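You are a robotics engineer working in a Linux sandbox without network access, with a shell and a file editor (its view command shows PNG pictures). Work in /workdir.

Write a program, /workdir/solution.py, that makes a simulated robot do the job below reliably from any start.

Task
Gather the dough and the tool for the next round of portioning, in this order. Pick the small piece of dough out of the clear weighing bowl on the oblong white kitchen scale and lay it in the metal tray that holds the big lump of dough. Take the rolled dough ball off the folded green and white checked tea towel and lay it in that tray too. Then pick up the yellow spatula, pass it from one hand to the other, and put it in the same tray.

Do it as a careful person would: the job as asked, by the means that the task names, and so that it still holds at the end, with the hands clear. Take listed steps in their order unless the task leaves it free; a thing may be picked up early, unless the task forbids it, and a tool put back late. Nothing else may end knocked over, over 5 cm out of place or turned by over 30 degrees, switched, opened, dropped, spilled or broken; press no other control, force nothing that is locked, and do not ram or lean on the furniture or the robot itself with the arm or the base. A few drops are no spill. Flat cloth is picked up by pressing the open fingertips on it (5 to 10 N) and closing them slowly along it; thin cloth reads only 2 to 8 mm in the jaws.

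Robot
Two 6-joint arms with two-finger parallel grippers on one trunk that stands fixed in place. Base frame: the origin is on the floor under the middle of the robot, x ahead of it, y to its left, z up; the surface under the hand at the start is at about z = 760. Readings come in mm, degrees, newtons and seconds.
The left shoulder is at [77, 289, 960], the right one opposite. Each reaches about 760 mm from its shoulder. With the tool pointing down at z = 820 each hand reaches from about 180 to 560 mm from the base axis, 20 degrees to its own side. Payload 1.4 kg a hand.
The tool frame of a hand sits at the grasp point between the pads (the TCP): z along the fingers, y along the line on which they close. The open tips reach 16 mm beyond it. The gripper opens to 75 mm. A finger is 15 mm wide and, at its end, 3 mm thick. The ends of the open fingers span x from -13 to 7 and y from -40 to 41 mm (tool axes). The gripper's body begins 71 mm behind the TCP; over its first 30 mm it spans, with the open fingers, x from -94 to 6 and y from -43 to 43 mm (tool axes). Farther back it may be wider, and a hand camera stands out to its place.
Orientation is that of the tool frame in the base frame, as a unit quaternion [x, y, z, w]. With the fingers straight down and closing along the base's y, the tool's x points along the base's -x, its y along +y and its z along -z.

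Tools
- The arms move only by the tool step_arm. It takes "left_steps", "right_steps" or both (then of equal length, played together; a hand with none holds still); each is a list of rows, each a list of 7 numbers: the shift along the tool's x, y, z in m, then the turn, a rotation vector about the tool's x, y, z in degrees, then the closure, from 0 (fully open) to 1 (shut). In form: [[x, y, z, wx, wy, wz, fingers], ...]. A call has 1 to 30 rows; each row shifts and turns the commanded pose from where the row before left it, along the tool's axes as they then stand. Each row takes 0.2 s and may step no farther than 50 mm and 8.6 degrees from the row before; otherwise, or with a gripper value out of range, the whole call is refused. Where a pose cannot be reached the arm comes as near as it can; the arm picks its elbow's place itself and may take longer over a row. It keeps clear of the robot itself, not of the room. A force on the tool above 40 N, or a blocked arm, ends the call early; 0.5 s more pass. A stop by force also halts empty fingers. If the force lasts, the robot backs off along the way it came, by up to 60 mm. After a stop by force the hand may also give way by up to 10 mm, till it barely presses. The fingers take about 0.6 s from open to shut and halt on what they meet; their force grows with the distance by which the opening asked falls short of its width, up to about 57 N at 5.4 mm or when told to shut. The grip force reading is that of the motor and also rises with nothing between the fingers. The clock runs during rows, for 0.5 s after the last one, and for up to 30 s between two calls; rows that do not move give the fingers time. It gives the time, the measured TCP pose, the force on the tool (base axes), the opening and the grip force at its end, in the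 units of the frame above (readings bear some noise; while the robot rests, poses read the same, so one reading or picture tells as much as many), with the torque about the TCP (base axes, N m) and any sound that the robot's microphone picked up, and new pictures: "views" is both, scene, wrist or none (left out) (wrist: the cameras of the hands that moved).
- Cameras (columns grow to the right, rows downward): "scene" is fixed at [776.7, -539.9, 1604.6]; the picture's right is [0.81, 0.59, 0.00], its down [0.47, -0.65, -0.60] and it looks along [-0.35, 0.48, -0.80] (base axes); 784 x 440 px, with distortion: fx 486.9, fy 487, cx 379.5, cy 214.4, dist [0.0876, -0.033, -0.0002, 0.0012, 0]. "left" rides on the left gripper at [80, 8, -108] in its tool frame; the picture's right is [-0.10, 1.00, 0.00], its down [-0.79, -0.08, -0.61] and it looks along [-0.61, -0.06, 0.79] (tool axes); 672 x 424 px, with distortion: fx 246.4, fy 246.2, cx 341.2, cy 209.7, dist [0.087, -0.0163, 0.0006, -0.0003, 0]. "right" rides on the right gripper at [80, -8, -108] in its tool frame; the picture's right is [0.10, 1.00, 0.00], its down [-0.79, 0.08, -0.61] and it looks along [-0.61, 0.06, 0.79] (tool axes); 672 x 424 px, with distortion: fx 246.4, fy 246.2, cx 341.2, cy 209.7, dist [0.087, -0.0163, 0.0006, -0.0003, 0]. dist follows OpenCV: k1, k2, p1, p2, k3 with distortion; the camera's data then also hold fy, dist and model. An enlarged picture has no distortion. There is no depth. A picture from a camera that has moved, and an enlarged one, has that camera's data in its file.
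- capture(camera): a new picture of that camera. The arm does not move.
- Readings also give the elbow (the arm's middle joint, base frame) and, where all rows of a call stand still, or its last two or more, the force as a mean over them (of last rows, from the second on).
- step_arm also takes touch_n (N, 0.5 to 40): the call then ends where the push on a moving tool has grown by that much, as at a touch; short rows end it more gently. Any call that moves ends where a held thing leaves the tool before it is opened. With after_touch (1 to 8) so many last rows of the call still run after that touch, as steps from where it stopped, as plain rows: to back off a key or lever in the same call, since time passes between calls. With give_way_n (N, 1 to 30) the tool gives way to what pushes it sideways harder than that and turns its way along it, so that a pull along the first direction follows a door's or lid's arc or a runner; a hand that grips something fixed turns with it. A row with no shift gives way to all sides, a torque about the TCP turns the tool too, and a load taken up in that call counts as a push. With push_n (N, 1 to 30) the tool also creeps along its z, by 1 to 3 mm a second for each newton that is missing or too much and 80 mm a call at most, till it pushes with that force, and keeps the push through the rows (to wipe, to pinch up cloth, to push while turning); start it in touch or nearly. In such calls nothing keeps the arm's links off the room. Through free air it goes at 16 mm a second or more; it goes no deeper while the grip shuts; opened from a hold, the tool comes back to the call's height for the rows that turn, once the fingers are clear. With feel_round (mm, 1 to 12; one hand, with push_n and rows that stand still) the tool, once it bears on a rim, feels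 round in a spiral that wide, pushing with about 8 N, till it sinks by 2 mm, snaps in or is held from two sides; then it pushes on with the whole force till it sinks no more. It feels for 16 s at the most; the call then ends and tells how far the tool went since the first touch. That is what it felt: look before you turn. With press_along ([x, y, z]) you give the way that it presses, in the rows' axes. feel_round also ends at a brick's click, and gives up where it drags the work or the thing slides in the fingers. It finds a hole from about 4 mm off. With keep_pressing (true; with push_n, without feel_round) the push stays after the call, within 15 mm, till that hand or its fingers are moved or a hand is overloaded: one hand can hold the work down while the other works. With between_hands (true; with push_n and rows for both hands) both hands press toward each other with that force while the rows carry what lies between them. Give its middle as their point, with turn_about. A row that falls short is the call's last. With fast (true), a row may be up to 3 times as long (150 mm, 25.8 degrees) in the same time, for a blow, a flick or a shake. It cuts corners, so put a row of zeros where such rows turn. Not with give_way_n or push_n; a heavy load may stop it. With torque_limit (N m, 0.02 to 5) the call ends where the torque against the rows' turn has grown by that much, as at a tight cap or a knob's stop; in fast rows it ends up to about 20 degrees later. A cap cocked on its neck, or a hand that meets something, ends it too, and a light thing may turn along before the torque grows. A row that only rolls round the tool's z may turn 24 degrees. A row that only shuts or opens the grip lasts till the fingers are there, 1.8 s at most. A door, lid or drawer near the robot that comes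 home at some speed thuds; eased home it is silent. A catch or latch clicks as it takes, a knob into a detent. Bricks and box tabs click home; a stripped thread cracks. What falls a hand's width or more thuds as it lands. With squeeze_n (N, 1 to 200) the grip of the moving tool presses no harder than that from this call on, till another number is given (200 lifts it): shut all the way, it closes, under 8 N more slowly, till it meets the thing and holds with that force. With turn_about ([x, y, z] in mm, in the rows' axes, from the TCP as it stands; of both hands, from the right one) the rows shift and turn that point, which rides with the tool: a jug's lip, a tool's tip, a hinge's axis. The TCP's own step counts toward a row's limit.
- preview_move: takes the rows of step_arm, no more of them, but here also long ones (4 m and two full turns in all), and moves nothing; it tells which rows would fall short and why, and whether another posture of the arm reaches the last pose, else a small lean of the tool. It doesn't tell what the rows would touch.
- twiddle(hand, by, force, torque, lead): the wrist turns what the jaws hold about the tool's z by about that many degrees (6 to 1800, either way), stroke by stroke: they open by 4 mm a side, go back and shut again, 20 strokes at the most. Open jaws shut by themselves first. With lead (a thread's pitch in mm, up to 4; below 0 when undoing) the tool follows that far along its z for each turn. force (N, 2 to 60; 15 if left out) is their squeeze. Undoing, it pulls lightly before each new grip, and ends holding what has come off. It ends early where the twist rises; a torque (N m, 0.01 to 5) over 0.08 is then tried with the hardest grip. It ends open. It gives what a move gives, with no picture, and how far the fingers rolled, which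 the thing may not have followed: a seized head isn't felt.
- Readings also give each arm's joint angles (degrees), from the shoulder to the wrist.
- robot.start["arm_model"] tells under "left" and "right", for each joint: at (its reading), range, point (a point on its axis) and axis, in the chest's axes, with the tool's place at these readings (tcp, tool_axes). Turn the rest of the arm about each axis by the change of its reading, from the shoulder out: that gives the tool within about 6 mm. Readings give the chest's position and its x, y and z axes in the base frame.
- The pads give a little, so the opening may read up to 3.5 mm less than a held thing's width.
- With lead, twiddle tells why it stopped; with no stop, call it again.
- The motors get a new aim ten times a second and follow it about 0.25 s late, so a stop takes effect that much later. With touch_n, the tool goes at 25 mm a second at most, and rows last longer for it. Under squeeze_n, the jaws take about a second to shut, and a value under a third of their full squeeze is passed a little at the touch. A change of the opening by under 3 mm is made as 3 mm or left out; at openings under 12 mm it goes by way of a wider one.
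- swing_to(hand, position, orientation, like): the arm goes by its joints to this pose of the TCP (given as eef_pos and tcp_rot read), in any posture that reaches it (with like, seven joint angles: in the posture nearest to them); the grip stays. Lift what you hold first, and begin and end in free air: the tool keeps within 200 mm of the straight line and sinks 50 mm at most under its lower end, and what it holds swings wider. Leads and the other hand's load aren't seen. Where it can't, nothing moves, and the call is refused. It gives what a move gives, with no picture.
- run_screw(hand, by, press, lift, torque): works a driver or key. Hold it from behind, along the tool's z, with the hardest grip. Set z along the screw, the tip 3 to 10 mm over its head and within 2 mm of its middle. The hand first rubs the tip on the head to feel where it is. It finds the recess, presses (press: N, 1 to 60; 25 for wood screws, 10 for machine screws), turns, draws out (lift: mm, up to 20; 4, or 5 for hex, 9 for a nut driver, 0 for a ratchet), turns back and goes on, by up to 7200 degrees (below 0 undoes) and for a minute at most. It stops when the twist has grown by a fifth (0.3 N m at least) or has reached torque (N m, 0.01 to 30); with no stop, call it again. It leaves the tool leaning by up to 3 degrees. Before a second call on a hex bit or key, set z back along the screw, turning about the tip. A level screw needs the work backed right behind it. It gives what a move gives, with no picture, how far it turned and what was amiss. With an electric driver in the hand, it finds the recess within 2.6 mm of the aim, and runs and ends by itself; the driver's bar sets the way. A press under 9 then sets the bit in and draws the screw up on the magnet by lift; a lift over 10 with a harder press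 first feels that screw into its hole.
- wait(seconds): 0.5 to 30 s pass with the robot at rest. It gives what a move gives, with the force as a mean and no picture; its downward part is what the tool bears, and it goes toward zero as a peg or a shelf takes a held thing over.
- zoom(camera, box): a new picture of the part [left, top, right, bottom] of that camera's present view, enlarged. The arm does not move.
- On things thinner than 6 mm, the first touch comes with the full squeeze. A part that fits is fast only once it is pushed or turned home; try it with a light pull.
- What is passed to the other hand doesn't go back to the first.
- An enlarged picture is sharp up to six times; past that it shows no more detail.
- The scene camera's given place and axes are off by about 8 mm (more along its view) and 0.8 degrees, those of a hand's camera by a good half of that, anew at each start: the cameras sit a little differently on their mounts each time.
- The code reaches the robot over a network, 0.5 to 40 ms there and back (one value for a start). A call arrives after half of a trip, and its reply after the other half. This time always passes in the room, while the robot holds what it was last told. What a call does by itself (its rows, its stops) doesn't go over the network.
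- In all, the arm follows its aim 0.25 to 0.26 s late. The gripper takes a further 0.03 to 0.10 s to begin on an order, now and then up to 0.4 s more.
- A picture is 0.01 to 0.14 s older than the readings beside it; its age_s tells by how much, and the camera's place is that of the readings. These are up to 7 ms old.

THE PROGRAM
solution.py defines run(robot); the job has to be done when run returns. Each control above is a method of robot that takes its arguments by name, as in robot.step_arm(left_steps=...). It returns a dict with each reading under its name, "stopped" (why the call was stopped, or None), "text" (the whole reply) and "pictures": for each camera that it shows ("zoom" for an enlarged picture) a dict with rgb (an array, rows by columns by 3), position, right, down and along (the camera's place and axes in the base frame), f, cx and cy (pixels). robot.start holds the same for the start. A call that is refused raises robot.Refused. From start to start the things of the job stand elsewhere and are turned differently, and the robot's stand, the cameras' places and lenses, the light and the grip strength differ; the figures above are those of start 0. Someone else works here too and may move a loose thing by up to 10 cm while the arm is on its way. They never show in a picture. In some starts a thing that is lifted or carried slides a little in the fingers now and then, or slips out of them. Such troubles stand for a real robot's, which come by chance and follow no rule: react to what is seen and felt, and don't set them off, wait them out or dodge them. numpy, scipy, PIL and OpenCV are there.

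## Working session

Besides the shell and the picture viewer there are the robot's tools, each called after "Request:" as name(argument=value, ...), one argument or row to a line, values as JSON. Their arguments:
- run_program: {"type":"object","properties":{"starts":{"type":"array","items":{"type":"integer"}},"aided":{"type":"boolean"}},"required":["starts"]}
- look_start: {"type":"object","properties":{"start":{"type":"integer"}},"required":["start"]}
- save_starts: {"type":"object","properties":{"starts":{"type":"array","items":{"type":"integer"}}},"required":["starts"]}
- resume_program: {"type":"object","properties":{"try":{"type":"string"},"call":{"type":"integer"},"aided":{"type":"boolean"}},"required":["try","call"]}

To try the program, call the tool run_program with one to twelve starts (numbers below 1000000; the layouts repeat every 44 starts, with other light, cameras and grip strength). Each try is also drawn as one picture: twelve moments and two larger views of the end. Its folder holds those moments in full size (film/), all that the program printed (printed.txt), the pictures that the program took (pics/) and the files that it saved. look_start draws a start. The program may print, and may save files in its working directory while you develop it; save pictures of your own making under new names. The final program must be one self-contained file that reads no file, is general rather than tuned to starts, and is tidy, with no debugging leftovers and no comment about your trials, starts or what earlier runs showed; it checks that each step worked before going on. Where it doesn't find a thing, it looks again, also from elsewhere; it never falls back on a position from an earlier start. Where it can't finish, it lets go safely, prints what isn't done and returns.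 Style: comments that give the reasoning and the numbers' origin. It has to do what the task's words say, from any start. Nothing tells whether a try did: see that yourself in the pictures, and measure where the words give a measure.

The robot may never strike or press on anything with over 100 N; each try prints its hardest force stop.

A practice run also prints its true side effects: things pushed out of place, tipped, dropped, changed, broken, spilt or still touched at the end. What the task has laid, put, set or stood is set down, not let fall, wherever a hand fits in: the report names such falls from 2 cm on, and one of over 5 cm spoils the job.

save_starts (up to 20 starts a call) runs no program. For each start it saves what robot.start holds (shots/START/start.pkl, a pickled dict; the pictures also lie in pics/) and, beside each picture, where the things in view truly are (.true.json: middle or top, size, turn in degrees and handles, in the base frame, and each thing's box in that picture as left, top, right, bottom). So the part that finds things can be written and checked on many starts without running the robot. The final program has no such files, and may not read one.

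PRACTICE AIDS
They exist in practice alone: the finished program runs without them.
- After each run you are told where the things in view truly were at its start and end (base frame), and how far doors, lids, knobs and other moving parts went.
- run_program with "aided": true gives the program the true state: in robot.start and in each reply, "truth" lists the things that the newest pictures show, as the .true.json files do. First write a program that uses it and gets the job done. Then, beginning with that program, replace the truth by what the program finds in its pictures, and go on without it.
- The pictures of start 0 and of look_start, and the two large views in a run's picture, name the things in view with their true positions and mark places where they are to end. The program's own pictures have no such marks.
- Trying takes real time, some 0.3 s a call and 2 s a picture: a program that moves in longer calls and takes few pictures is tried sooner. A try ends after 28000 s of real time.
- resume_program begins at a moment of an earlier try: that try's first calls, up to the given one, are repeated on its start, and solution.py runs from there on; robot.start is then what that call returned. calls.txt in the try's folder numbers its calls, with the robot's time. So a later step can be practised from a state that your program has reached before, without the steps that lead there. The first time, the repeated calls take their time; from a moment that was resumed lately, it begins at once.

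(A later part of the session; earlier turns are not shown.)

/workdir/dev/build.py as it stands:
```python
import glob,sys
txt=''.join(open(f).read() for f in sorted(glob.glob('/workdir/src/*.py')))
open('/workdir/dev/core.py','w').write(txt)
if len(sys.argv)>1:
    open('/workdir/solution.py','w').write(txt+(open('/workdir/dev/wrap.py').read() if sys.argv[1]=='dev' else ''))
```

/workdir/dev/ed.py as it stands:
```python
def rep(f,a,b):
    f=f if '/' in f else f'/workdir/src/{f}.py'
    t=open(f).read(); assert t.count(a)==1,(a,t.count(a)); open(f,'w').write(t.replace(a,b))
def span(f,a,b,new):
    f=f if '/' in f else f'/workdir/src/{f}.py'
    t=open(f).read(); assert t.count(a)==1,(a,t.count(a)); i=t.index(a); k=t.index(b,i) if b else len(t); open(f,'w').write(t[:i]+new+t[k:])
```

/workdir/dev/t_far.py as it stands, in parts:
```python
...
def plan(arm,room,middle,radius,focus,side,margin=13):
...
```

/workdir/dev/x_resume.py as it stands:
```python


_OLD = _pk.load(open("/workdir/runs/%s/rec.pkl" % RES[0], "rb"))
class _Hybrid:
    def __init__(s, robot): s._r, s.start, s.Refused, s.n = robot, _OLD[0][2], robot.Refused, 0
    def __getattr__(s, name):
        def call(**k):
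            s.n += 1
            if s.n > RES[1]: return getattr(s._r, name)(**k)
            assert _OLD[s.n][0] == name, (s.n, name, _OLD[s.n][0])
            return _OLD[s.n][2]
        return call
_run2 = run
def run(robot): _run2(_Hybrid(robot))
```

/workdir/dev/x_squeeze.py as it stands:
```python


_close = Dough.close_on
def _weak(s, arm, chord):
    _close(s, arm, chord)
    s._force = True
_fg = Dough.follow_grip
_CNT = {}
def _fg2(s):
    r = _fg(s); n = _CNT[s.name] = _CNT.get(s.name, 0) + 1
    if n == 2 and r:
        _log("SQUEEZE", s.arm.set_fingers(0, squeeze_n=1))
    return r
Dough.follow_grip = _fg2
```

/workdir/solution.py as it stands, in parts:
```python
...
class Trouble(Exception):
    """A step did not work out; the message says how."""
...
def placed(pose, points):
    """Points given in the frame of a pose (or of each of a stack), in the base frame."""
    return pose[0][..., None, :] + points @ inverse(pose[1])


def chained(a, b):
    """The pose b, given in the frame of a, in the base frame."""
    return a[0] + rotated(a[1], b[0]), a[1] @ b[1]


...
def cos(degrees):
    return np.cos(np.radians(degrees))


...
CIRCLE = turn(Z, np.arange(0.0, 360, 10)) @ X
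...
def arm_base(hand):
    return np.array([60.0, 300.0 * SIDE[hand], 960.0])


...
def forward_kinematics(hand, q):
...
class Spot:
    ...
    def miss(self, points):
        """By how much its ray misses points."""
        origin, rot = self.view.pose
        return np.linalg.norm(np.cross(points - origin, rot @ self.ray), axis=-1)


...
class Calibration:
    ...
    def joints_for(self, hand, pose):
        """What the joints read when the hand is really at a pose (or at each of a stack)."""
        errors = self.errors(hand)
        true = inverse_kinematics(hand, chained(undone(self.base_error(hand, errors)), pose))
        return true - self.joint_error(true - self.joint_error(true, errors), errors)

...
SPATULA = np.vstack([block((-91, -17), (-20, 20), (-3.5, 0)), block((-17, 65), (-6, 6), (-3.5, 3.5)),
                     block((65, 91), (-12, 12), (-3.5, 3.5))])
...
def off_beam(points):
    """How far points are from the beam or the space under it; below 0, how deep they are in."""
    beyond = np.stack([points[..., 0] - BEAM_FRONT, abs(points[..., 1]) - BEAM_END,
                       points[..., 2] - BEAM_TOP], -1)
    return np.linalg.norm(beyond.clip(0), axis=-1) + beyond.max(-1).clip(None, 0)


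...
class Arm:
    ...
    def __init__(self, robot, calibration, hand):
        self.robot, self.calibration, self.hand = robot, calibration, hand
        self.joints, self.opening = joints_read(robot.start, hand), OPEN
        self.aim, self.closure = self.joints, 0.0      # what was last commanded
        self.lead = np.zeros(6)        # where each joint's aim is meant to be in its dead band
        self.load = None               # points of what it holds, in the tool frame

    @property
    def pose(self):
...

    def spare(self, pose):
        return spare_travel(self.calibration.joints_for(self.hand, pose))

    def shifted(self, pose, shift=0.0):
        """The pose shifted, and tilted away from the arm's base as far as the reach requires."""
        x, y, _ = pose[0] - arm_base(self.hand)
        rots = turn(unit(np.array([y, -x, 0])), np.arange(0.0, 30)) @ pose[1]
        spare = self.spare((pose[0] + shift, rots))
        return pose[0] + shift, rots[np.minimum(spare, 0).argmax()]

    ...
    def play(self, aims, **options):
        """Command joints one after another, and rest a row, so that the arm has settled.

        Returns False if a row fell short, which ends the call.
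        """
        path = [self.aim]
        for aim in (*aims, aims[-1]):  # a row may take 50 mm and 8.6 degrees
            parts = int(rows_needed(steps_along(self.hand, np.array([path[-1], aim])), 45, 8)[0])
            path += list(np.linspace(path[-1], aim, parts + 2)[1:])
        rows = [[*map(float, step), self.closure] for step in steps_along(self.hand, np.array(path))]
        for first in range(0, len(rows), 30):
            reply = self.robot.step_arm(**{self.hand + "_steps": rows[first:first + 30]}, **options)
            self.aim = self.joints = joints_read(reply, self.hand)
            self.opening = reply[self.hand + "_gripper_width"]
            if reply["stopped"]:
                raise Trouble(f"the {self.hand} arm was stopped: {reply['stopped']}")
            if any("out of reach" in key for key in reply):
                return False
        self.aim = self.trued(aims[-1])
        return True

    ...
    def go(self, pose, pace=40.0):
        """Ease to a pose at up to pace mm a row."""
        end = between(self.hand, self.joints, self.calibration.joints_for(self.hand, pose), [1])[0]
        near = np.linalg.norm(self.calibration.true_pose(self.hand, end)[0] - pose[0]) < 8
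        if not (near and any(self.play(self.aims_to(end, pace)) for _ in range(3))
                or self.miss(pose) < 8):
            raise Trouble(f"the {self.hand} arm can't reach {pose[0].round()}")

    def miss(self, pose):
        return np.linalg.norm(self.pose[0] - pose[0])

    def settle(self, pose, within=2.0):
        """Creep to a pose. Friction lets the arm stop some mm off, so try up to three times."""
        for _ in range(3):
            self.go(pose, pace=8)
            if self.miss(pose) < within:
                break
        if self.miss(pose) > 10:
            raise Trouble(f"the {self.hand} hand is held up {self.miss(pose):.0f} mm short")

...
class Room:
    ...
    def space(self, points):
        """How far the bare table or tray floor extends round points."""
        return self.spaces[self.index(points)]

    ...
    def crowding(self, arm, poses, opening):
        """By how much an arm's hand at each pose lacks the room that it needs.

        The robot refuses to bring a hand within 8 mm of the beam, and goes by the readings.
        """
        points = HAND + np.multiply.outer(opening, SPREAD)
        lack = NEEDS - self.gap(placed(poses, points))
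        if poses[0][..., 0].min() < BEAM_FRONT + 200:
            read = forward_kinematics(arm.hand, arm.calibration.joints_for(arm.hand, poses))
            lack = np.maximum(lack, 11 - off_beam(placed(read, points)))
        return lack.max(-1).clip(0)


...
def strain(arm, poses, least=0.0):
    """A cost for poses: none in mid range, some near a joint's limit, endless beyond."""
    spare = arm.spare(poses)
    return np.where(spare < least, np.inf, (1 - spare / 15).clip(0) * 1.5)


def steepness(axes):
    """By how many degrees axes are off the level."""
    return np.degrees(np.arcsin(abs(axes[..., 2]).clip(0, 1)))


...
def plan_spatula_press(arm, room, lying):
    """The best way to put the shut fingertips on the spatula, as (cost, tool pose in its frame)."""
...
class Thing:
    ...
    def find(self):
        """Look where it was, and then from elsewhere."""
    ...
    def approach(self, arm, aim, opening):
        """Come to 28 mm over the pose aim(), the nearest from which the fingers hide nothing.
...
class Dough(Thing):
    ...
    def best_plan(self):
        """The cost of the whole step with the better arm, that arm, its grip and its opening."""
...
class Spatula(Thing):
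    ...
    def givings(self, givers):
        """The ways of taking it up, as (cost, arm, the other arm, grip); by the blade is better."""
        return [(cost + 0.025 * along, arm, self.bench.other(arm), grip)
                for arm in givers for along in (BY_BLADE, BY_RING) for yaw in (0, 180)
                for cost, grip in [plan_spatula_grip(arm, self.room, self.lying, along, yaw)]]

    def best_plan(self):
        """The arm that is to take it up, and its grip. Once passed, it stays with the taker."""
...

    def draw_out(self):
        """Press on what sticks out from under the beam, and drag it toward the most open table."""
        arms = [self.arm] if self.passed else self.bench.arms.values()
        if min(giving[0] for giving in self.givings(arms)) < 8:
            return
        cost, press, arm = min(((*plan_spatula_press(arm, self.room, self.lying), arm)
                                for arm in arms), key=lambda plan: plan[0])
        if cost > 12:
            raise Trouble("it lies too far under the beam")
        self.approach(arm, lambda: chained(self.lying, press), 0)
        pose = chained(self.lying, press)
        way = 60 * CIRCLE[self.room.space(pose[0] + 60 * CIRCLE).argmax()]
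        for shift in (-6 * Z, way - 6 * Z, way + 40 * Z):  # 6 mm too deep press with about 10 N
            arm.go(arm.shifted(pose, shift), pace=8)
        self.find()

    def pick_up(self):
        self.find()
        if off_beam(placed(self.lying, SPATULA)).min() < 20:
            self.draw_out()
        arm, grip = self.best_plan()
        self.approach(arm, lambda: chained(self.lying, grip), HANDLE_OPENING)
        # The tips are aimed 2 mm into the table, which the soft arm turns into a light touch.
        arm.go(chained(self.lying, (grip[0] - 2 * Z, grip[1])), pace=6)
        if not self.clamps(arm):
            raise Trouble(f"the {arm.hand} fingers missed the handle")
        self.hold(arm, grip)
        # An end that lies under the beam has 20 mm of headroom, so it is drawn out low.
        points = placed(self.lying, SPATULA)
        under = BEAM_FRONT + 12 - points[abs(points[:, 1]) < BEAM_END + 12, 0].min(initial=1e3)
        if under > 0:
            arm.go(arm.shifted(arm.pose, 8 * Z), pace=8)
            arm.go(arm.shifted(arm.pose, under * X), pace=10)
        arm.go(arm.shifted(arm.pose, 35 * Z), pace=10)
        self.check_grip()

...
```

```bash
cd /workdir; awk -F'[][]' '$2>=129 && $2<=178' runs/041_start76/log.txt | grep -v "go   \|capture\|fitted\|withdraw" | cut -c1-175
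```

```text
[129] look ('scene', 43, 29) (0.1s)
[129] spot scene True [180.8 197.5 763.6] yaw 52.1 x.z -0.00 y.z 0.00 err [5.8 2.5 0.6] true yaw 53.0 (0.1s)
[130]    step l 17 rows -> [214.2 240.3 889.6] F [ 1.8 -0.6  1.6] w 74.5 gf 0.1 
[130] travel left [218.5 244.4 889.6] tilt 0 q [-21. -11. 135.  55.  -0.  -1.] miss [ 0.1 -1.2  0.8] (0.0s)
[131]    step l 4 rows -> [214.  240.6 889.4] F [ 1.  -0.6  1. ] w 0.0 gf 18.8 
[132] spot left True [178.6 195.7 764.2] yaw 52.4 x.z -0.00 y.z 0.00 err [3.6 0.7 1.2] true yaw 53.0 (0.0s)
[133]    step l 11 rows -> [212.2 240.2 877.8] F [0.1 0.6 1.1] w 0.0 gf 19.3  left hand out of reach, approached as far as the arm can: row 4 (row 4: the arm would meet the ro
[134]    step l 9 rows -> [212.1 240.2 877.8] F [0.3 0.2 0.9] w 0.0 gf 19.7  left hand out of reach, approached as far as the arm can: row 1 (row 1: the arm would meet the rob
[135]    step l 9 rows -> [212.1 240.2 877.8] F [0.4 0.9 1.6] w 0.0 gf 19.6  left hand out of reach, approached as far as the arm can: row 1 (row 1: the arm would meet the rob
[136]    step l 4 rows -> [211.5 240.3 876.9] F [0.8 0.2 0.5] w 36.0 gf 0.1 
[137]    step l 8 rows -> [210.9 241.2 901.3] F [-0.4 -0.6 -3. ] w 36.0 gf 0.0 
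[138]    step l 17 rows -> [ 218.   463.4 1020.3] F [-1.5 -2.2 -2.6] w 36.0 gf 0.1 
[138] travel left [ 223.  463. 1020.] tilt 0 q [46.  0. 95. 84.  0. -0.] miss [-1.2  0.6 -0.1] (0.0s)
[139]    step l 4 rows -> [ 218.3  463.2 1020.3] F [0.6 0.  0.3] w 74.9 gf 0.1 
[140] look ('scene', 43, 29) (0.1s)
[140] spot scene True [180.6 197.4 763.6] yaw 51.8 x.z -0.00 y.z 0.00 err [5.6 2.4 0.6] true yaw 53.0 (0.1s)
[141]    step l 14 rows -> [222.  255.3 889.8] F [3.  0.5 0.7] w 74.9 gf 0.1 
[141] travel left [227.9 256.5 889.6] tilt 0 q [-11. -10. 135.  55.  -0.  18.] miss [-1.5  1.1  0.9] (0.0s)
[142]    step l 4 rows -> [221.8 254.9 889.7] F [1.1 0.9 0.3] w 0.0 gf 0.1 
[143] spot left True [178.8 196.1 763.9] yaw 52.2 x.z -0.00 y.z -0.00 err [3.8 1.1 0.9] true yaw 53.0 (0.0s)
[144]    step l 11 rows -> [219.2 253.6 842.2] F [-0.1  1.4  1.9] w 0.0 gf 0.0 
[145] spot left True [179.1 196.3 764.4] yaw 51.8 x.z -0.00 y.z -0.00 err [4.1 1.3 1.4] true yaw 53.0 (0.0s)
[146]    step l 9 rows -> [218.6 253.6 806. ] F [-0.1  0.6  2. ] w 0.0 gf 0.1 
[147] spot left False [179.1 196.3 764.4] yaw 51.8 x.z -0.00 y.z -0.00 err [4.1 1.3 1.4] true yaw 53.0 (0.5s)
[148]    step l 12 rows -> [216.4 254.3 777.9] F [-2.   0.2 15.6] w 0.0 gf 0.1 
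[149]    step l 18 rows -> [232.1 245.7 778.5] F [-5.3  2.9 12. ] w 0.0 gf 0.1 
[150]    step l 19 rows -> [273.7 231.9 790.4] F [-0.1 -0.1 -1.4] w 0.0 gf 0.1 
[151]    step l 5 rows -> [275.1 231.2 800.7] F [-0.7  1.1 -2.9] w 0.0 gf 0.1 
[152]    step l 18 rows -> [ 219.6  463.4 1017.6] F [-0.8 -2.5 -2.7] w 0.0 gf 0.1 
[152] travel left [ 223.  463. 1020.] tilt 0 q [46. -0. 95. 84.  0. -0.] miss [ 0.2  0.4 -2.3] (0.0s)
[153]    step l 4 rows -> [ 219.6  463.9 1019.1] F [-1.4 -1.7 -1.1] w 74.9 gf 0.1 
[154] look ('scene', 43, 29) (0.1s)
[154] spot scene True [205.8 189.4 763.4] yaw 46.5 x.z -0.00 y.z -0.00 err [5.8 1.4 0.4] true yaw 46.0 (0.1s)
[154] plan_pass right give [ 0.4  2.8 14.3] take [33.5 -0.  -8.6] meet [350.  60. 930.] (0.6s)
[155]    step r 30 rows -> [220.8 133.5 894. ] F [-4.4 -9.7 -1.6] w 74.9 gf 0.1 
[156]    step r 7 rows -> [191.6 152.6 889.6] F [-2.  -5.7  0.3] w 74.9 gf 0.0 
[156] travel right [197.9 155.6 887.7] tilt 11 q [ 69.  50.  54.  67.   8. -25.] miss [ 0.4 -1.2  0.3] (0.0s)
[157]    step r 4 rows -> [191.5 153.4 889.4] F [0.1 0.2 1.3] w 36.0 gf 0.0 
[158] spot right True [202.5 191.2 763.1] yaw 46.5 x.z -0.00 y.z -0.00 err [2.5 3.2 0.1] true yaw 46.0 (0.0s)
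[159]    step r 11 rows -> [193.9 170.3 845.7] F [-0.2 -2.2  1.9] w 36.0 gf 0.2 
[160] spot right True [202.7 191.3 763.1] yaw 46.3 x.z -0.01 y.z -0.01 err [2.7 3.3 0.1] true yaw 46.0 (0.0s)
[161]    step r 10 rows -> [195.2 178.4 806.7] F [-2.3 -6.4 -0.3] w 36.0 gf 0.1 
[162] spot right True [202.9 192.  763. ] yaw 46.2 x.z -0.01 y.z -0.01 err [2.9 4.  0. ] true yaw 46.0 (0.0s)
[163]    step r 13 rows -> [196.5 184.6 784.5] F [-0.9 -5.   4.1] w 36.0 gf 0.7 
[164]    step r 4 rows -> [198.6 190.9 783.2] F [1.  1.4 3.3] w 10.8 gf 30.6 
[165]    step r 5 rows -> [199.3 190.9 789.2] F [ 0.1  2.9 -2.9] w 10.8 gf 30.7 
[166]    step r 11 rows -> [236.6 190.3 785.2] F [-3.4 -7.2  0.2] w 10.8 gf 30.8 
[167]    step r 10 rows -> [236.5 189.  813.1] F [-0.2  0.5  0.5] w 10.8 gf 30.3 
[168]    step r 4 rows -> [236.6 189.  813.1] F [ 0.3  0.5 -0.3] w 10.8 gf 30.6 
[169] follow_grip True grip [-0.9  2.4 18.1] [ -6.   -8.3 -56.1] (0.1s)
[169] plan_pass right give [-0.9  2.4 18.1] take [31.5 -0.  -8.6] meet [350.  60. 930.] (0.3s)
[170]    step r 15 rows -> [236.5 188.9 903.9] F [3.4 7.3 0.7] w 10.8 gf 30.3 
[171]    step r 30 rows -> [339.3  49.1 922.9] F [0.1 1.1 1.1] w 10.8 gf 30.4 
[172]    step r 9 rows -> [344.   38.2 925. ] F [ 0.3 -0.4  2.4] w 10.8 gf 30.2 
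[172] travel right [350.4  41.9 932.6] tilt 86 q [ 32.  25. 140. -65.  68.  68.] miss [-1.7 -0.8 -3.1] (0.1s)
[173]    step r 4 rows -> [344.   38.2 925. ] F [ 0.1 -0.8  2.7] w 10.8 gf 30.5 
[174] follow_grip True grip [-0.6  1.4 19.3] [ -5.6  -5.8 -56.4] (0.1s)
[175]    step l 4 rows -> [ 220.   463.8 1019.6] F [ 0.2 -0.7 -0.6] w 35.7 gf 0.1 
[176]    step l 28 rows -> [350.3 118.2 915.6] F [-1.2  1.9  2.6] w 35.7 gf 0.0 
[176] travel left [357.4 120.4 917.9] tilt 82 q [ -2.  30. 152. -70. -68. 101.] miss [ 1.2 -0.6  0.3] (0.0s)
[178]    step l 11 rows -> [362.5  87.1 909.7] F [-1.1  0.9  0.3] w 35.7 gf 0.1 
[178] settle left miss [ 1.3  0.  -0.5] rot [-0.2  0.1  0.2] (0.0s)
```

```bash
cd /workdir/dev; python - <<'EOF'
from ed import *
rep('f_move','''        The robot refuses to bring a hand within 8 mm of the beam, and goes by the readings.
''','''        The robot refuses to bring a hand within 8 mm of the beam or about 60 of a shoulder's axis,
        and goes by the readings.
''')
rep('f_move','''            read = forward_kinematics(arm.hand, arm.calibration.joints_for(arm.hand, poses))
            lack = np.maximum(lack, 11 - off_beam(placed(read, points)))
''','''            read = placed(forward_kinematics(arm.hand, arm.calibration.joints_for(arm.hand, poses)),
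                          points)
            off_shoulder = np.linalg.norm((abs(read) - arm_base("left"))[..., :2], axis=-1)
            lack = np.max([lack, 11 - off_beam(read), 70 - off_shoulder], 0)
''')
rep('f_move','''    """A cost for poses: none in mid range, some near a joint's limit, endless beyond."""
    spare = arm.spare(poses)
    return np.where(spare < least, np.inf, (1 - spare / 15).clip(0) * 1.5)
''','''    """A cost for poses: none in mid range, some near a joint's limit, endless beyond.

    Those within 20 degrees of one in which the arm has got stuck cost more, so a retry differs.
    """
    spare = arm.spare(poses)
    stuck = sum((np.linalg.norm(poses[0] - place, axis=-1) < 130)
                & ((poses[1] * rot).sum((-1, -2)) > 1 + 2 * cos(20)) for place, rot in arm.stuck_in)
    return np.where(spare < least, np.inf, (1 - spare / 15).clip(0) * 1.5 + 4 * stuck)
''')
rep('f_move','''        self.load = None               # points of what it holds, in the tool frame
''','''        self.load = None               # points of what it holds, in the tool frame
        self.stuck_in = []             # poses from which it couldn't go on
''')
rep('f_move','''    def spare(self, pose):''','''    def stuck(self, how):
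        self.stuck_in.append(self.pose)
        return Trouble(f"the {self.hand} arm {how}")

    def spare(self, pose):''')
rep('f_move','''raise Trouble(f"the {self.hand} arm was stopped: {reply['stopped']}")''','''raise self.stuck(f"was {reply['stopped']}")''')
rep('f_move','''raise Trouble(f"the {self.hand} arm can't reach {pose[0].round()}")''','''raise self.stuck(f"can't reach {pose[0].round()}")''')
rep('f_move','''raise Trouble(f"the {self.hand} hand is held up {self.miss(pose):.0f} mm short")''','''raise self.stuck(f"is held up {self.miss(pose):.0f} mm short")''')
span('i_job','''    def draw_out(self):''','''        arm, grip = self.best_plan()
''','''    def draw_out(self, arms):
        """Press on what sticks out from under the beam, and drag it toward the most open table."""
        cost, press, arm = min(((*plan_spatula_press(arm, self.room, self.lying), arm)
                                for arm in arms), key=lambda plan: plan[0])
        if cost > 12:
            raise Trouble("it lies too far under the beam")
        self.approach(arm, lambda: chained(self.lying, press), 0)
        pose = chained(self.lying, press)
        # 4 mm too deep press with about 10 N, and the soft arm then trails by 30 mm of the way.
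        way = 90 * CIRCLE[self.room.space(pose[0] + 90 * CIRCLE).argmax()]
        arm.go(arm.shifted(pose, -4 * Z), pace=8)
        arm.go(arm.shifted(pose, way - 4 * Z), pace=8)
        arm.go(arm.shifted(arm.pose, 40 * Z), pace=8)

    def pick_up(self):
        self.find()
        arms = [self.arm] if self.passed else self.bench.arms.values()
        for _ in range(3):
            if (off_beam(placed(self.lying, SPATULA)).min() < 20
                    and min(giving[0] for giving in self.givings(arms)) > 8):
                self.draw_out(arms)
                self.find()
''')
EOF
cd ..; python dev/build.py dev; cat dev/x_squeeze.py >> solution.py; echo 'RES=("040_start76",128)' >> solution.py; cat dev/x_resume.py >> solution.py
```

```text
(no output)
```

Request:
resume_program(
  try="040_start76",
  call=128,
  aided=true,
)

```text
start 76: the program ran to its end; ended at 520 s after 95 calls; force stops 0; side effects: none; picture: runs/042_start76/film.png
truly, at the start (base frame, mm): dough piece middle [763.0, 218.0, 812.0]; work tray top [558.0, 373.0, 763.0], turned -41.0 degrees; dough ball middle [502.0, 106.0, 786.0]; spatula middle [247.0, 198.0, 763.0], turned 50.0 degrees; work tray middle [558.0, 373.0, 774.0], turned -41.0 degrees; dough ball middle [330.0, 468.0, 773.0]; dough ball middle [407.0, 474.0, 774.0]; dough ball middle [366.0, 499.0, 774.0]; dough ball middle [329.0, 535.0, 772.0]; dough ball middle [438.0, 510.0, 773.0]; dough ball middle [393.0, 532.0, 772.0]; dough piece middle [510.0, 410.0, 770.0]; dough ball middle [299.0, 566.0, 774.0]; tray of dough balls middle [311.0, 560.0, 774.0], turned -42.0 degrees; dough ball middle [361.0, 568.0, 773.0]; folded tea towel middle [467.0, 106.0, 768.0], turned -45.0 degrees
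truly, at the end (base frame, mm): dough piece middle [558.0, 243.0, 769.0]; work tray top [558.0, 372.0, 763.0], turned -41.0 degrees; dough ball middle [460.0, 395.0, 778.0]; spatula middle [546.0, 316.0, 766.0], turned -13.0 degrees; work tray middle [558.0, 372.0, 774.0], turned -41.0 degrees; dough ball middle [330.0, 468.0, 773.0]; dough ball middle [299.0, 566.0, 774.0]; dough ball middle [329.0, 535.0, 772.0]; dough ball middle [263.0, 603.0, 773.0]; tray of dough balls middle [311.0, 560.0, 774.0], turned -42.0 degrees; dough ball middle [366.0, 499.0, 774.0]; dough ball middle [224.0, 625.0, 774.0]; dough ball middle [318.0, 605.0, 773.0]; dough ball middle [361.0, 568.0, 773.0]; dough ball middle [285.0, 630.0, 772.0]; dough ball middle [407.0, 474.0, 774.0]
truly, parts that move: scale zero button slides from 0 (shut) to 2 (open) mm: -0 at the start, -0 to -0 on the way, -0 at the end; scale power button slides from 0 (shut) to 2 (open) mm: -0 at the start, -0 to -0 on the way, -0 at the end
the spatula: it has been moved
```

```bash
cd /workdir; python dev/build.py dev
```

```text
(no output)
```

Request:
run_program(
  starts=[29,30,32,33,35,36,38,49,51,61,69,78],
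  aided=true,
)

```text
start 29: the program ran to its end; ended at 275 s after 129 calls; force stops 0; side effects: none; picture: runs/043_start29/film.png
truly, at the start (base frame, mm): dough piece middle [643.0, -386.0, 812.0]; work tray top [608.0, -131.0, 763.0], turned -86.0 degrees; dough ball middle [380.0, -280.0, 786.0]; spatula middle [320.0, -7.0, 763.0], turned -51.0 degrees; work tray middle [608.0, -131.0, 774.0], turned -86.0 degrees; folded tea towel middle [355.0, -255.0, 768.0], turned -90.0 degrees; dough ball middle [514.0, 97.0, 773.0]; dough ball middle [562.0, 94.0, 774.0]; dough ball middle [561.0, 145.0, 772.0]; dough ball middle [574.0, 47.0, 774.0]; dough ball middle [561.0, 189.0, 774.0]; tray of dough balls middle [566.0, 175.0, 774.0], turned -87.0 degrees; scale zero button middle [532.0, -379.0, 787.0], slid to -0.0 (shut 0.0, open 2.0); dough ball middle [562.0, 241.0, 773.0]; dough ball middle [604.0, 98.0, 772.0]; dough ball middle [607.0, 147.0, 773.0]
truly, at the end (base frame, mm): dough piece middle [521.0, -212.0, 771.0]; work tray top [608.0, -131.0, 763.0], turned -86.0 degrees; dough ball middle [524.0, -159.0, 773.0]; spatula middle [574.0, -132.0, 766.0], turned 108.0 degrees; work tray middle [608.0, -131.0, 774.0], turned -86.0 degrees; folded tea towel middle [355.0, -255.0, 768.0], turned -90.0 degrees; scale zero button middle [532.0, -379.0, 787.0], slid to -0.0 (shut 0.0, open 2.0); dough ball middle [550.0, 284.0, 774.0]; weighing bowl middle [622.0, -428.0, 833.0], turned -144.0 degrees
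truly, parts that move: scale zero button slides from 0 (shut) to 2 (open) mm: -0 at the start, -0 to -0 on the way, -0 at the end; scale power button slides from 0 (shut) to 2 (open) mm: -0 at the start, -0 to -0 on the way, -0 at the end; round scale tare button slides from 0 (shut) to 2 (open) mm: -0 at the start, -0 to -0 on the way, -0 at the end; round scale power button slides from 0 (shut) to 2 (open) mm: -0 at the start, -0 to -0 on the way, -0 at the end

start 30: the program ran to its end; ended at 331 s after 181 calls; force stops 0; side effects: none; picture: runs/043_start30/film.png
truly, at the start (base frame, mm): dough piece middle [643.0, -336.0, 812.0]; work tray top [608.0, -81.0, 763.0], turned -86.0 degrees; dough ball middle [380.0, -230.0, 786.0]; spatula middle [263.0, 48.0, 763.0], turned 33.0 degrees; work tray middle [608.0, -81.0, 774.0], turned -86.0 degrees; folded tea towel middle [355.0, -205.0, 768.0], turned -90.0 degrees; scale zero button middle [532.0, -328.0, 787.0], slid to -0.0 (shut 0.0, open 2.0); scale power button middle [604.0, -277.0, 787.0], slid to -0.0 (shut 0.0, open 2.0); dough ball middle [514.0, 148.0, 773.0]; dough piece middle [617.0, -97.0, 773.0]; weighing bowl middle [622.0, -378.0, 833.0], turned -144.0 degrees; kitchen scale middle [604.0, -354.0, 780.0], turned -144.0 degrees; dough piece middle [637.0, -125.0, 771.0]; dough piece middle [601.0, -21.0, 770.0]; dough piece middle [647.0, -100.0, 772.0]; dough ball middle [561.0, 145.0, 774.0]
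truly, at the end (base frame, mm): dough piece middle [595.0, -172.0, 771.0]; work tray top [608.0, -81.0, 763.0], turned -86.0 degrees; dough ball middle [574.0, -61.0, 773.0]; spatula middle [521.0, -82.0, 766.0], turned 93.0 degrees; work tray middle [608.0, -81.0, 774.0], turned -86.0 degrees; folded tea towel middle [355.0, -205.0, 768.0], turned -90.0 degrees; scale zero button middle [532.0, -328.0, 787.0], slid to -0.0 (shut 0.0, open 2.0); weighing bowl middle [623.0, -378.0, 833.0], turned -144.0 degrees
truly, parts that move: scale zero button slides from 0 (shut) to 2 (open) mm: -0 at the start, -0 to -0 on the way, -0 at the end; scale power button slides from 0 (shut) to 2 (open) mm: -0 at the start, -0 to -0 on the way, -0 at the end; round scale tare button slides from 0 (shut) to 2 (open) mm: -0 at the start, -0 to -0 on the way, -0 at the end; round scale power button slides from 0 (shut) to 2 (open) mm: -0 at the start, -0 to -0 on the way, -0 at the end
the dough ball: it isn't in the right hand any more
the dough ball: it isn't in the right hand any more

start 32: the program ran to its end; ended at 429 s after 198 calls; force stops 0; side effects: none; picture: runs/043_start32/film.png
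truly, at the start (base frame, mm): dough piece middle [763.0, 218.0, 812.0]; work tray top [558.0, 373.0, 763.0], turned -41.0 degrees; dough ball middle [502.0, 106.0, 786.0]; spatula middle [247.0, 198.0, 763.0], turned 50.0 degrees; work tray middle [558.0, 373.0, 774.0], turned -41.0 degrees; dough ball middle [330.0, 468.0, 773.0]; dough ball middle [366.0, 499.0, 774.0]; dough ball middle [329.0, 535.0, 772.0]; dough ball middle [407.0, 474.0, 774.0]; dough ball middle [299.0, 566.0, 774.0]; tray of dough balls middle [311.0, 560.0, 774.0], turned -42.0 degrees; dough ball middle [393.0, 532.0, 772.0]; dough ball middle [361.0, 568.0, 773.0]; dough ball middle [438.0, 510.0, 773.0]; dough ball middle [318.0, 605.0, 773.0]; dough ball middle [263.0, 603.0, 773.0]
truly, at the end (base frame, mm): dough piece middle [464.0, 320.0, 771.0]; work tray top [558.0, 372.0, 763.0], turned -41.0 degrees; dough ball middle [461.0, 418.0, 773.0]; spatula middle [543.0, 318.0, 766.0], turned -42.0 degrees; work tray middle [558.0, 372.0, 774.0], turned -41.0 degrees; dough ball middle [330.0, 468.0, 773.0]; dough ball middle [299.0, 566.0, 774.0]; dough ball middle [329.0, 535.0, 772.0]; dough ball middle [366.0, 499.0, 774.0]; tray of dough balls middle [311.0, 560.0, 774.0], turned -42.0 degrees; dough ball middle [263.0, 603.0, 773.0]; dough ball middle [224.0, 625.0, 774.0]; dough ball middle [318.0, 605.0, 773.0]; dough ball middle [361.0, 568.0, 773.0]; dough ball middle [285.0, 630.0, 772.0]; dough ball middle [407.0, 474.0, 774.0]
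truly, parts that move: scale zero button slides from 0 (shut) to 2 (open) mm: -0 at the start, -0 to -0 on the way, -0 at the end; scale power button slides from 0 (shut) to 2 (open) mm: -0 at the start, -0 to -0 on the way, -0 at the end; round scale tare button slides from 0 (shut) to 2 (open) mm: -0 at the start, -0 to -0 on the way, -0 at the end; round scale power button slides from 0 (shut) to 2 (open) mm: -0 at the start, -0 to -0 on the way, -0 at the end

start 33: the program ran to its end; ended at 299 s after 150 calls; force stops 0; side effects: none; picture: runs/043_start33/film.png
truly, at the start (base frame, mm): dough piece middle [643.0, -336.0, 812.0]; work tray top [608.0, -81.0, 763.0], turned -86.0 degrees; dough ball middle [380.0, -230.0, 786.0]; spatula middle [283.0, 17.0, 763.0], turned -22.0 degrees; work tray middle [608.0, -81.0, 774.0], turned -86.0 degrees; folded tea towel middle [355.0, -205.0, 768.0], turned -90.0 degrees; dough ball middle [514.0, 147.0, 773.0]; dough ball middle [562.0, 144.0, 774.0]; dough ball middle [561.0, 195.0, 772.0]; dough ball middle [574.0, 97.0, 774.0]; dough ball middle [561.0, 239.0, 774.0]; tray of dough balls middle [566.0, 225.0, 774.0], turned -87.0 degrees; dough ball middle [604.0, 148.0, 772.0]; dough ball middle [562.0, 291.0, 773.0]; dough ball middle [607.0, 197.0, 773.0]; dough ball middle [620.0, 101.0, 773.0]
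truly, at the end (base frame, mm): dough piece middle [591.0, -172.0, 773.0]; work tray top [608.0, -81.0, 763.0], turned -86.0 degrees; dough ball middle [561.0, -70.0, 773.0]; spatula middle [514.0, -63.0, 766.0], turned 93.0 degrees; work tray middle [608.0, -81.0, 774.0], turned -86.0 degrees; folded tea towel middle [355.0, -205.0, 768.0], turned -90.0 degrees; scale zero button middle [532.0, -329.0, 787.0], slid to -0.0 (shut 0.0, open 2.0); dough ball middle [550.0, 334.0, 774.0]
truly, parts that move: scale zero button slides from 0 (shut) to 2 (open) mm: -0 at the start, -0 to -0 on the way, -0 at the end; scale power button slides from 0 (shut) to 2 (open) mm: -0 at the start, -0 to -0 on the way, -0 at the end; round scale tare button slides from 0 (shut) to 2 (open) mm: -0 at the start, -0 to -0 on the way, -0 at the end; round scale power button slides from 0 (shut) to 2 (open) mm: -0 at the start, -0 to -0 on the way, -0 at the end
the spatula: it has been moved

start 35: the program ran to its end; ended at 452 s after 209 calls; force stops 0; side effects: none; picture: runs/043_start35/film.png
truly, at the start (base frame, mm): dough piece middle [693.0, -386.0, 812.0]; work tray top [658.0, -131.0, 763.0], turned -86.0 degrees; dough ball middle [430.0, -280.0, 786.0]; spatula middle [331.0, -48.0, 763.0], turned 169.0 degrees; work tray middle [658.0, -131.0, 774.0], turned -86.0 degrees; folded tea towel middle [405.0, -255.0, 768.0], turned -90.0 degrees; scale zero button middle [582.0, -379.0, 787.0], slid to -0.0 (shut 0.0, open 2.0); dough ball middle [564.0, 97.0, 773.0]; scale power button middle [653.0, -327.0, 787.0], slid to -0.0 (shut 0.0, open 2.0); dough ball middle [612.0, 94.0, 774.0]; dough piece middle [667.0, -147.0, 773.0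]; dough ball middle [624.0, 47.0, 774.0]; dough ball middle [611.0, 145.0, 772.0]; dough piece middle [651.0, -71.0, 770.0]; dough piece middle [687.0, -176.0, 771.0]; dough ball middle [611.0, 189.0, 774.0]
truly, at the end (base frame, mm): dough piece middle [636.0, -214.0, 773.0]; work tray top [658.0, -131.0, 763.0], turned -86.0 degrees; dough ball middle [617.0, -145.0, 773.0]; spatula middle [567.0, -134.0, 766.0], turned 93.0 degrees; work tray middle [658.0, -131.0, 774.0], turned -86.0 degrees; folded tea towel middle [405.0, -255.0, 768.0], turned -90.0 degrees; scale zero button middle [582.0, -379.0, 787.0], slid to -0.0 (shut 0.0, open 2.0)
truly, parts that move: scale zero button slides from 0 (shut) to 2 (open) mm: -0 at the start, -0 to -0 on the way, -0 at the end; scale power button slides from 0 (shut) to 2 (open) mm: -0 at the start, -0 to -0 on the way, -0 at the end; round scale power button slides from 0 (shut) to 2 (open) mm: -0 at the start, -0 to -0 on the way, -0 at the end; round scale tare button slides from 0 (shut) to 2 (open) mm: -0 at the start, -0 to -0 on the way, -0 at the end
the piece of dough: it has been moved
the piece of dough: it isn't in the right hand any more
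the piece of dough: no hand can get at it

start 36: the program ran to its end; ended at 255 s after 127 calls; force stops 0; side effects: none; picture: runs/043_start36/film.png
truly, at the start (base frame, mm): dough piece middle [643.0, -386.0, 812.0]; work tray top [608.0, -131.0, 763.0], turned -86.0 degrees; dough ball middle [380.0, -280.0, 786.0]; spatula middle [328.0, -28.0, 763.0], turned 107.0 degrees; work tray middle [608.0, -131.0, 774.0], turned -86.0 degrees; folded tea towel middle [355.0, -255.0, 768.0], turned -90.0 degrees; scale zero button middle [532.0, -379.0, 787.0], slid to -0.0 (shut 0.0, open 2.0); dough ball middle [514.0, 97.0, 773.0]; scale power button middle [603.0, -327.0, 787.0], slid to -0.0 (shut 0.0, open 2.0); dough ball middle [562.0, 94.0, 774.0]; dough ball middle [574.0, 47.0, 774.0]; dough piece middle [617.0, -147.0, 773.0]; dough ball middle [561.0, 145.0, 772.0]; dough piece middle [637.0, -176.0, 771.0]; dough piece middle [601.0, -71.0, 770.0]; dough ball middle [561.0, 189.0, 774.0]
truly, at the end (base frame, mm): dough piece middle [590.0, -221.0, 771.0]; work tray top [608.0, -131.0, 763.0], turned -86.0 degrees; dough ball middle [510.0, -169.0, 773.0]; spatula middle [543.0, -110.0, 766.0], turned -73.0 degrees; work tray middle [608.0, -131.0, 774.0], turned -86.0 degrees; folded tea towel middle [355.0, -255.0, 768.0], turned -90.0 degrees; scale zero button middle [532.0, -379.0, 787.0], slid to -0.0 (shut 0.0, open 2.0); weighing bowl middle [622.0, -429.0, 833.0], turned -145.0 degrees; dough ball middle [550.0, 284.0, 774.0]
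truly, parts that move: scale zero button slides from 0 (shut) to 2 (open) mm: -0 at the start, -0 to -0 on the way, -0 at the end; scale power button slides from 0 (shut) to 2 (open) mm: -0 at the start, -0 to -0 on the way, -0 at the end; round scale tare button slides from 0 (shut) to 2 (open) mm: -0 at the start, -0 to -0 on the way, -0 at the end; round scale power button slides from 0 (shut) to 2 (open) mm: -0 at the start, -0 to -0 on the way, -0 at the end

start 38: the program ran to its end; ended at 272 s after 143 calls; force stops 0; side effects: none; picture: runs/043_start38/film.png
truly, at the start (base frame, mm): dough piece middle [643.0, -336.0, 812.0]; work tray top [608.0, -81.0, 763.0], turned -86.0 degrees; dough ball middle [380.0, -230.0, 786.0]; spatula middle [259.0, 72.0, 763.0], turned 3.0 degrees; work tray middle [608.0, -81.0, 774.0], turned -86.0 degrees; folded tea towel middle [355.0, -205.0, 768.0], turned -90.0 degrees; dough ball middle [514.0, 148.0, 773.0]; scale zero button middle [532.0, -328.0, 787.0], slid to -0.0 (shut 0.0, open 2.0); dough ball middle [561.0, 145.0, 774.0]; dough ball middle [574.0, 97.0, 774.0]; dough ball middle [561.0, 195.0, 772.0]; scale power button middle [604.0, -277.0, 787.0], slid to -0.0 (shut 0.0, open 2.0); dough ball middle [561.0, 239.0, 774.0]; dough piece middle [617.0, -97.0, 773.0]; tray of dough balls middle [566.0, 226.0, 774.0], turned -87.0 degrees; dough piece middle [601.0, -21.0, 770.0]
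truly, at the end (base frame, mm): dough piece middle [600.0, -173.0, 772.0]; work tray top [608.0, -81.0, 763.0], turned -86.0 degrees; dough ball middle [573.0, -128.0, 773.0]; spatula middle [519.0, -101.0, 766.0], turned 95.0 degrees; work tray middle [608.0, -81.0, 774.0], turned -86.0 degrees; folded tea towel middle [355.0, -205.0, 768.0], turned -90.0 degrees; scale zero button middle [532.0, -328.0, 787.0], slid to -0.0 (shut 0.0, open 2.0); dough ball middle [550.0, 334.0, 774.0]; dough ball middle [562.0, 291.0, 773.0]
truly, parts that move: scale zero button slides from 0 (shut) to 2 (open) mm: -0 at the start, -0 to -0 on the way, -0 at the end; scale power button slides from 0 (shut) to 2 (open) mm: -0 at the start, -0 to -0 on the way, -0 at the end; round scale tare button slides from 0 (shut) to 2 (open) mm: -0 at the start, -0 to -0 on the way, -0 at the end; round scale power button slides from 0 (shut) to 2 (open) mm: -0 at the start, -0 to -0 on the way, -0 at the end

start 49: the program ran to its end; ended at 465 s after 216 calls; force stops 0; side effects: none; picture: runs/043_start49/film.png
truly, at the start (base frame, mm): dough piece middle [763.0, 218.0, 812.0]; work tray top [558.0, 373.0, 763.0], turned -41.0 degrees; dough ball middle [502.0, 106.0, 786.0]; spatula middle [255.0, 189.0, 763.0], turned -15.0 degrees; work tray middle [558.0, 373.0, 774.0], turned -41.0 degrees; dough ball middle [330.0, 468.0, 773.0]; dough ball middle [366.0, 499.0, 774.0]; dough ball middle [329.0, 535.0, 772.0]; dough ball middle [407.0, 474.0, 774.0]; dough ball middle [299.0, 566.0, 774.0]; tray of dough balls middle [311.0, 560.0, 774.0], turned -42.0 degrees; dough ball middle [393.0, 532.0, 772.0]; dough ball middle [361.0, 568.0, 773.0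]; dough ball middle [263.0, 603.0, 773.0]; dough ball middle [438.0, 510.0, 773.0]; dough ball middle [318.0, 605.0, 773.0]
truly, at the end (base frame, mm): dough piece middle [617.0, 292.0, 771.0]; work tray top [558.0, 373.0, 763.0], turned -41.0 degrees; dough ball middle [538.0, 331.0, 772.0]; spatula middle [498.0, 307.0, 766.0], turned 139.0 degrees; work tray middle [558.0, 373.0, 774.0], turned -41.0 degrees; dough ball middle [330.0, 468.0, 773.0]; dough ball middle [299.0, 566.0, 774.0]; dough ball middle [329.0, 535.0, 772.0]; dough ball middle [263.0, 603.0, 773.0]; tray of dough balls middle [311.0, 560.0, 774.0], turned -42.0 degrees; dough ball middle [366.0, 499.0, 774.0]; dough ball middle [224.0, 625.0, 774.0]; dough ball middle [318.0, 605.0, 773.0]; dough ball middle [361.0, 568.0, 773.0]; dough ball middle [285.0, 630.0, 772.0]; dough ball middle [393.0, 532.0, 772.0]
truly, parts that move: scale zero button slides from 0 (shut) to 2 (open) mm: -0 at the start, -0 to -0 on the way, -0 at the end; scale power button slides from 0 (shut) to 2 (open) mm: -0 at the start, -0 to -0 on the way, -0 at the end; round scale tare button slides from 0 (shut) to 2 (open) mm: -0 at the start, -0 to -0 on the way, -0 at the end; round scale power button slides from 0 (shut) to 2 (open) mm: -0 at the start, -0 to -0 on the way, -0 at the end

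start 51: the program ran to its end; ended at 656 s after 284 calls; force stops 0; side effects: none; picture: runs/043_start51/film.png
truly, at the start (base frame, mm): dough piece middle [743.0, -136.0, 812.0]; work tray top [708.0, 119.0, 763.0], turned -86.0 degrees; dough ball middle [480.0, -30.0, 786.0]; spatula middle [351.0, 207.0, 763.0], turned 172.0 degrees; work tray middle [708.0, 119.0, 774.0], turned -86.0 degrees; folded tea towel middle [455.0, -5.0, 768.0], turned -90.0 degrees; scale zero button middle [632.0, -129.0, 787.0], slid to -0.0 (shut 0.0, open 2.0); dough ball middle [614.0, 347.0, 773.0]
truly, at the end (base frame, mm): dough piece middle [759.0, -146.0, 810.0]; work tray top [708.0, 119.0, 763.0], turned -86.0 degrees; dough ball middle [480.0, -30.0, 786.0]; spatula middle [351.0, 207.0, 763.0], turned 172.0 degrees; work tray middle [708.0, 119.0, 774.0], turned -86.0 degrees
truly, parts that move: scale zero button slides from 0 (shut) to 2 (open) mm: -0 at the start, -0 to -0 on the way, -0 at the end; scale power button slides from 0 (shut) to 2 (open) mm: -0 at the start, -0 to -0 on the way, -0 at the end; round scale tare button slides from 0 (shut) to 2 (open) mm: -0 at the start, -0 to -0 on the way, -0 at the end; round scale power button slides from 0 (shut) to 2 (open) mm: -0 at the start, -0 to -0 on the way, -0 at the end
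the piece of dough: it isn't in the right hand any more
the piece of dough: it doesn't show where it was
the piece of dough: it doesn't show where it was
the piece of dough: it doesn't show where it was
the piece of dough: it doesn't show where it was
the piece of dough: it doesn't show where it was
the piece of dough: it doesn't show where it was
the piece of dough: it is nowhere to be seen
Stopped: the piece of dough didn't get into the tray in 8 attempts. Still to be put in the tray: the piece of dough, the dough ball, the spatula.

start 61: the program ran to its end; ended at 454 s after 215 calls; force stops 1, the hardest at 40 N; side effects: none; picture: runs/043_start61/film.png
truly, at the start (base frame, mm): dough piece middle [743.0, -336.0, 812.0]; work tray top [708.0, -81.0, 763.0], turned -86.0 degrees; dough ball middle [480.0, -230.0, 786.0]; spatula middle [303.0, -41.0, 763.0], turned -6.0 degrees; work tray middle [708.0, -81.0, 774.0], turned -86.0 degrees; folded tea towel middle [455.0, -205.0, 768.0], turned -90.0 degrees; scale zero button middle [632.0, -329.0, 787.0], slid to -0.0 (shut 0.0, open 2.0); dough ball middle [614.0, 147.0, 773.0]; scale power button middle [704.0, -277.0, 787.0], slid to -0.0 (shut 0.0, open 2.0)
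truly, at the end (base frame, mm): dough piece middle [698.0, -169.0, 776.0]; work tray top [708.0, -81.0, 763.0], turned -86.0 degrees; dough ball middle [669.0, -66.0, 773.0]; spatula middle [623.0, -103.0, 766.0], turned -90.0 degrees; work tray middle [708.0, -81.0, 774.0], turned -86.0 degrees; folded tea towel middle [455.0, -205.0, 768.0], turned -90.0 degrees
truly, parts that move: scale zero button slides from 0 (shut) to 2 (open) mm: -0 at the start, -0 to -0 on the way, -0 at the end; scale power button slides from 0 (shut) to 2 (open) mm: -0 at the start, -0 to -0 on the way, -0 at the end; round scale tare button slides from 0 (shut) to 2 (open) mm: -0 at the start, -0 to -0 on the way, -0 at the end; round scale power button slides from 0 (shut) to 2 (open) mm: -0 at the start, -0 to -0 on the way, -0 at the end
the piece of dough: the right arm was stopped in row 4 (right hand): the force on the tool passed its limit at 40 N (the readings are from after the stop); the commanded pose is now the measured one
the piece of dough: it isn't in the right hand any more

start 69: the program ran to its end; ended at 489 s after 246 calls; force stops 0; side effects: none; picture: runs/043_start69/film.png
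truly, at the start (base frame, mm): dough piece middle [727.0, 182.0, 812.0]; work tray top [523.0, 337.0, 763.0], turned -41.0 degrees; dough ball middle [467.0, 71.0, 786.0]; spatula middle [244.0, 180.0, 763.0], turned -23.0 degrees; work tray middle [523.0, 337.0, 774.0], turned -41.0 degrees; dough ball middle [294.0, 432.0, 773.0]; dough ball middle [330.0, 464.0, 774.0]; dough ball middle [372.0, 439.0, 774.0]; dough ball middle [294.0, 499.0, 772.0]; dough ball middle [358.0, 497.0, 772.0]; dough ball middle [263.0, 530.0, 774.0]; dough ball middle [403.0, 474.0, 773.0]; tray of dough balls middle [276.0, 524.0, 774.0], turned -42.0 degrees; dough ball middle [326.0, 533.0, 773.0]; dough piece middle [475.0, 374.0, 770.0]; dough ball middle [227.0, 567.0, 773.0]
truly, at the end (base frame, mm): dough piece middle [516.0, 217.0, 772.0]; work tray top [523.0, 338.0, 763.0], turned -41.0 degrees; dough ball middle [424.0, 369.0, 773.0]; spatula middle [518.0, 287.0, 766.0], turned 168.0 degrees; work tray middle [523.0, 338.0, 774.0], turned -41.0 degrees; dough ball middle [263.0, 530.0, 774.0]; dough ball middle [294.0, 432.0, 773.0]; dough ball middle [294.0, 499.0, 772.0]; dough ball middle [227.0, 567.0, 773.0]; tray of dough balls middle [276.0, 524.0, 774.0], turned -42.0 degrees; dough ball middle [330.0, 464.0, 774.0]; dough ball middle [282.0, 569.0, 773.0]; dough ball middle [326.0, 533.0, 773.0]; dough ball middle [188.0, 590.0, 774.0]; dough ball middle [249.0, 595.0, 772.0]; dough ball middle [358.0, 497.0, 772.0]
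truly, parts that move: scale power button slides from 0 (shut) to 2 (open) mm: -0 at the start, -0 to -0 on the way, -0 at the end; round scale power button slides from 0 (shut) to 2 (open) mm: -0 at the start, -0 to -0 on the way, -0 at the end; scale zero button slides from 0 (shut) to 2 (open) mm: -0 at the start, -0 to -0 on the way, -0 at the end; round scale tare button slides from 0 (shut) to 2 (open) mm: -0 at the start, -0 to -0 on the way, -0 at the end
the piece of dough: it isn't in the left hand any more
the dough ball: it isn't in the left hand any more

start 78: the program ran to its end; ended at 409 s after 189 calls; force stops 0; side effects: none; picture: runs/043_start78/film.png
truly, at the start (base frame, mm): dough piece middle [288.0, -692.0, 812.0]; work tray top [443.0, -487.0, 763.0], turned -131.0 degrees; dough ball middle [177.0, -431.0, 786.0]; spatula middle [232.0, -179.0, 763.0], turned -48.0 degrees; work tray middle [443.0, -487.0, 774.0], turned -131.0 degrees; folded tea towel middle [177.0, -396.0, 768.0], turned -135.0 degrees; dough piece middle [439.0, -504.0, 773.0]; dough piece middle [480.0, -440.0, 770.0]; scale zero button middle [215.0, -609.0, 787.0], slid to -0.0 (shut 0.0, open 2.0); dough piece middle [432.0, -539.0, 771.0]; scale power button middle [302.0, -622.0, 787.0], slid to -0.0 (shut 0.0, open 2.0); dough piece middle [457.0, -528.0, 772.0]; dough ball middle [545.0, -337.0, 774.0]; dough piece middle [448.0, -577.0, 770.0]; dough ball middle [538.0, -259.0, 773.0]; dough piece middle [470.0, -562.0, 771.0]
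truly, at the end (base frame, mm): dough piece middle [368.0, -543.0, 772.0]; work tray top [443.0, -487.0, 763.0], turned -131.0 degrees; dough ball middle [177.0, -431.0, 786.0]; spatula middle [232.0, -179.0, 763.0], turned -48.0 degrees; work tray middle [443.0, -487.0, 774.0], turned -131.0 degrees; folded tea towel middle [177.0, -396.0, 768.0], turned -135.0 degrees; scale zero button middle [215.0, -609.0, 787.0], slid to -0.0 (shut 0.0, open 2.0); scale power button middle [302.0, -623.0, 787.0], slid to -0.0 (shut 0.0, open 2.0); weighing bowl middle [229.0, -706.0, 833.0], turned 162.0 degrees; dough piece middle [439.0, -504.0, 773.0]; kitchen scale middle [248.0, -677.0, 780.0], turned 171.0 degrees; dough piece middle [432.0, -539.0, 771.0]; dough piece middle [457.0, -528.0, 772.0]; dough piece middle [448.0, -577.0, 770.0]; dough piece middle [480.0, -440.0, 770.0]; dough piece middle [470.0, -562.0, 771.0]
truly, parts that move: scale zero button slides from 0 (shut) to 2 (open) mm: -0 at the start, -0 to -0 on the way, -0 at the end; scale power button slides from 0 (shut) to 2 (open) mm: -0 at the start, -0 to -0 on the way, -0 at the end; round scale tare button slides from 0 (shut) to 2 (open) mm: -0 at the start, -0 to -0 on the way, -0 at the end; round scale power button slides from 0 (shut) to 2 (open) mm: -0 at the start, -0 to -0 on the way, -0 at the end
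the dough ball: it doesn't show where it was
the dough ball: it doesn't show where it was
the dough ball: it doesn't show where it was
the dough ball: it doesn't show where it was
the dough ball: it doesn't show where it was
the dough ball: it doesn't show where it was
the dough ball: it doesn't show where it was
the dough ball: it doesn't show where it was
Stopped: the dough ball didn't get into the tray in 8 attempts. Still to be put in the tray: the dough ball, the spatula.
Not tidied up: the bowl doesn't follow the hand.
```

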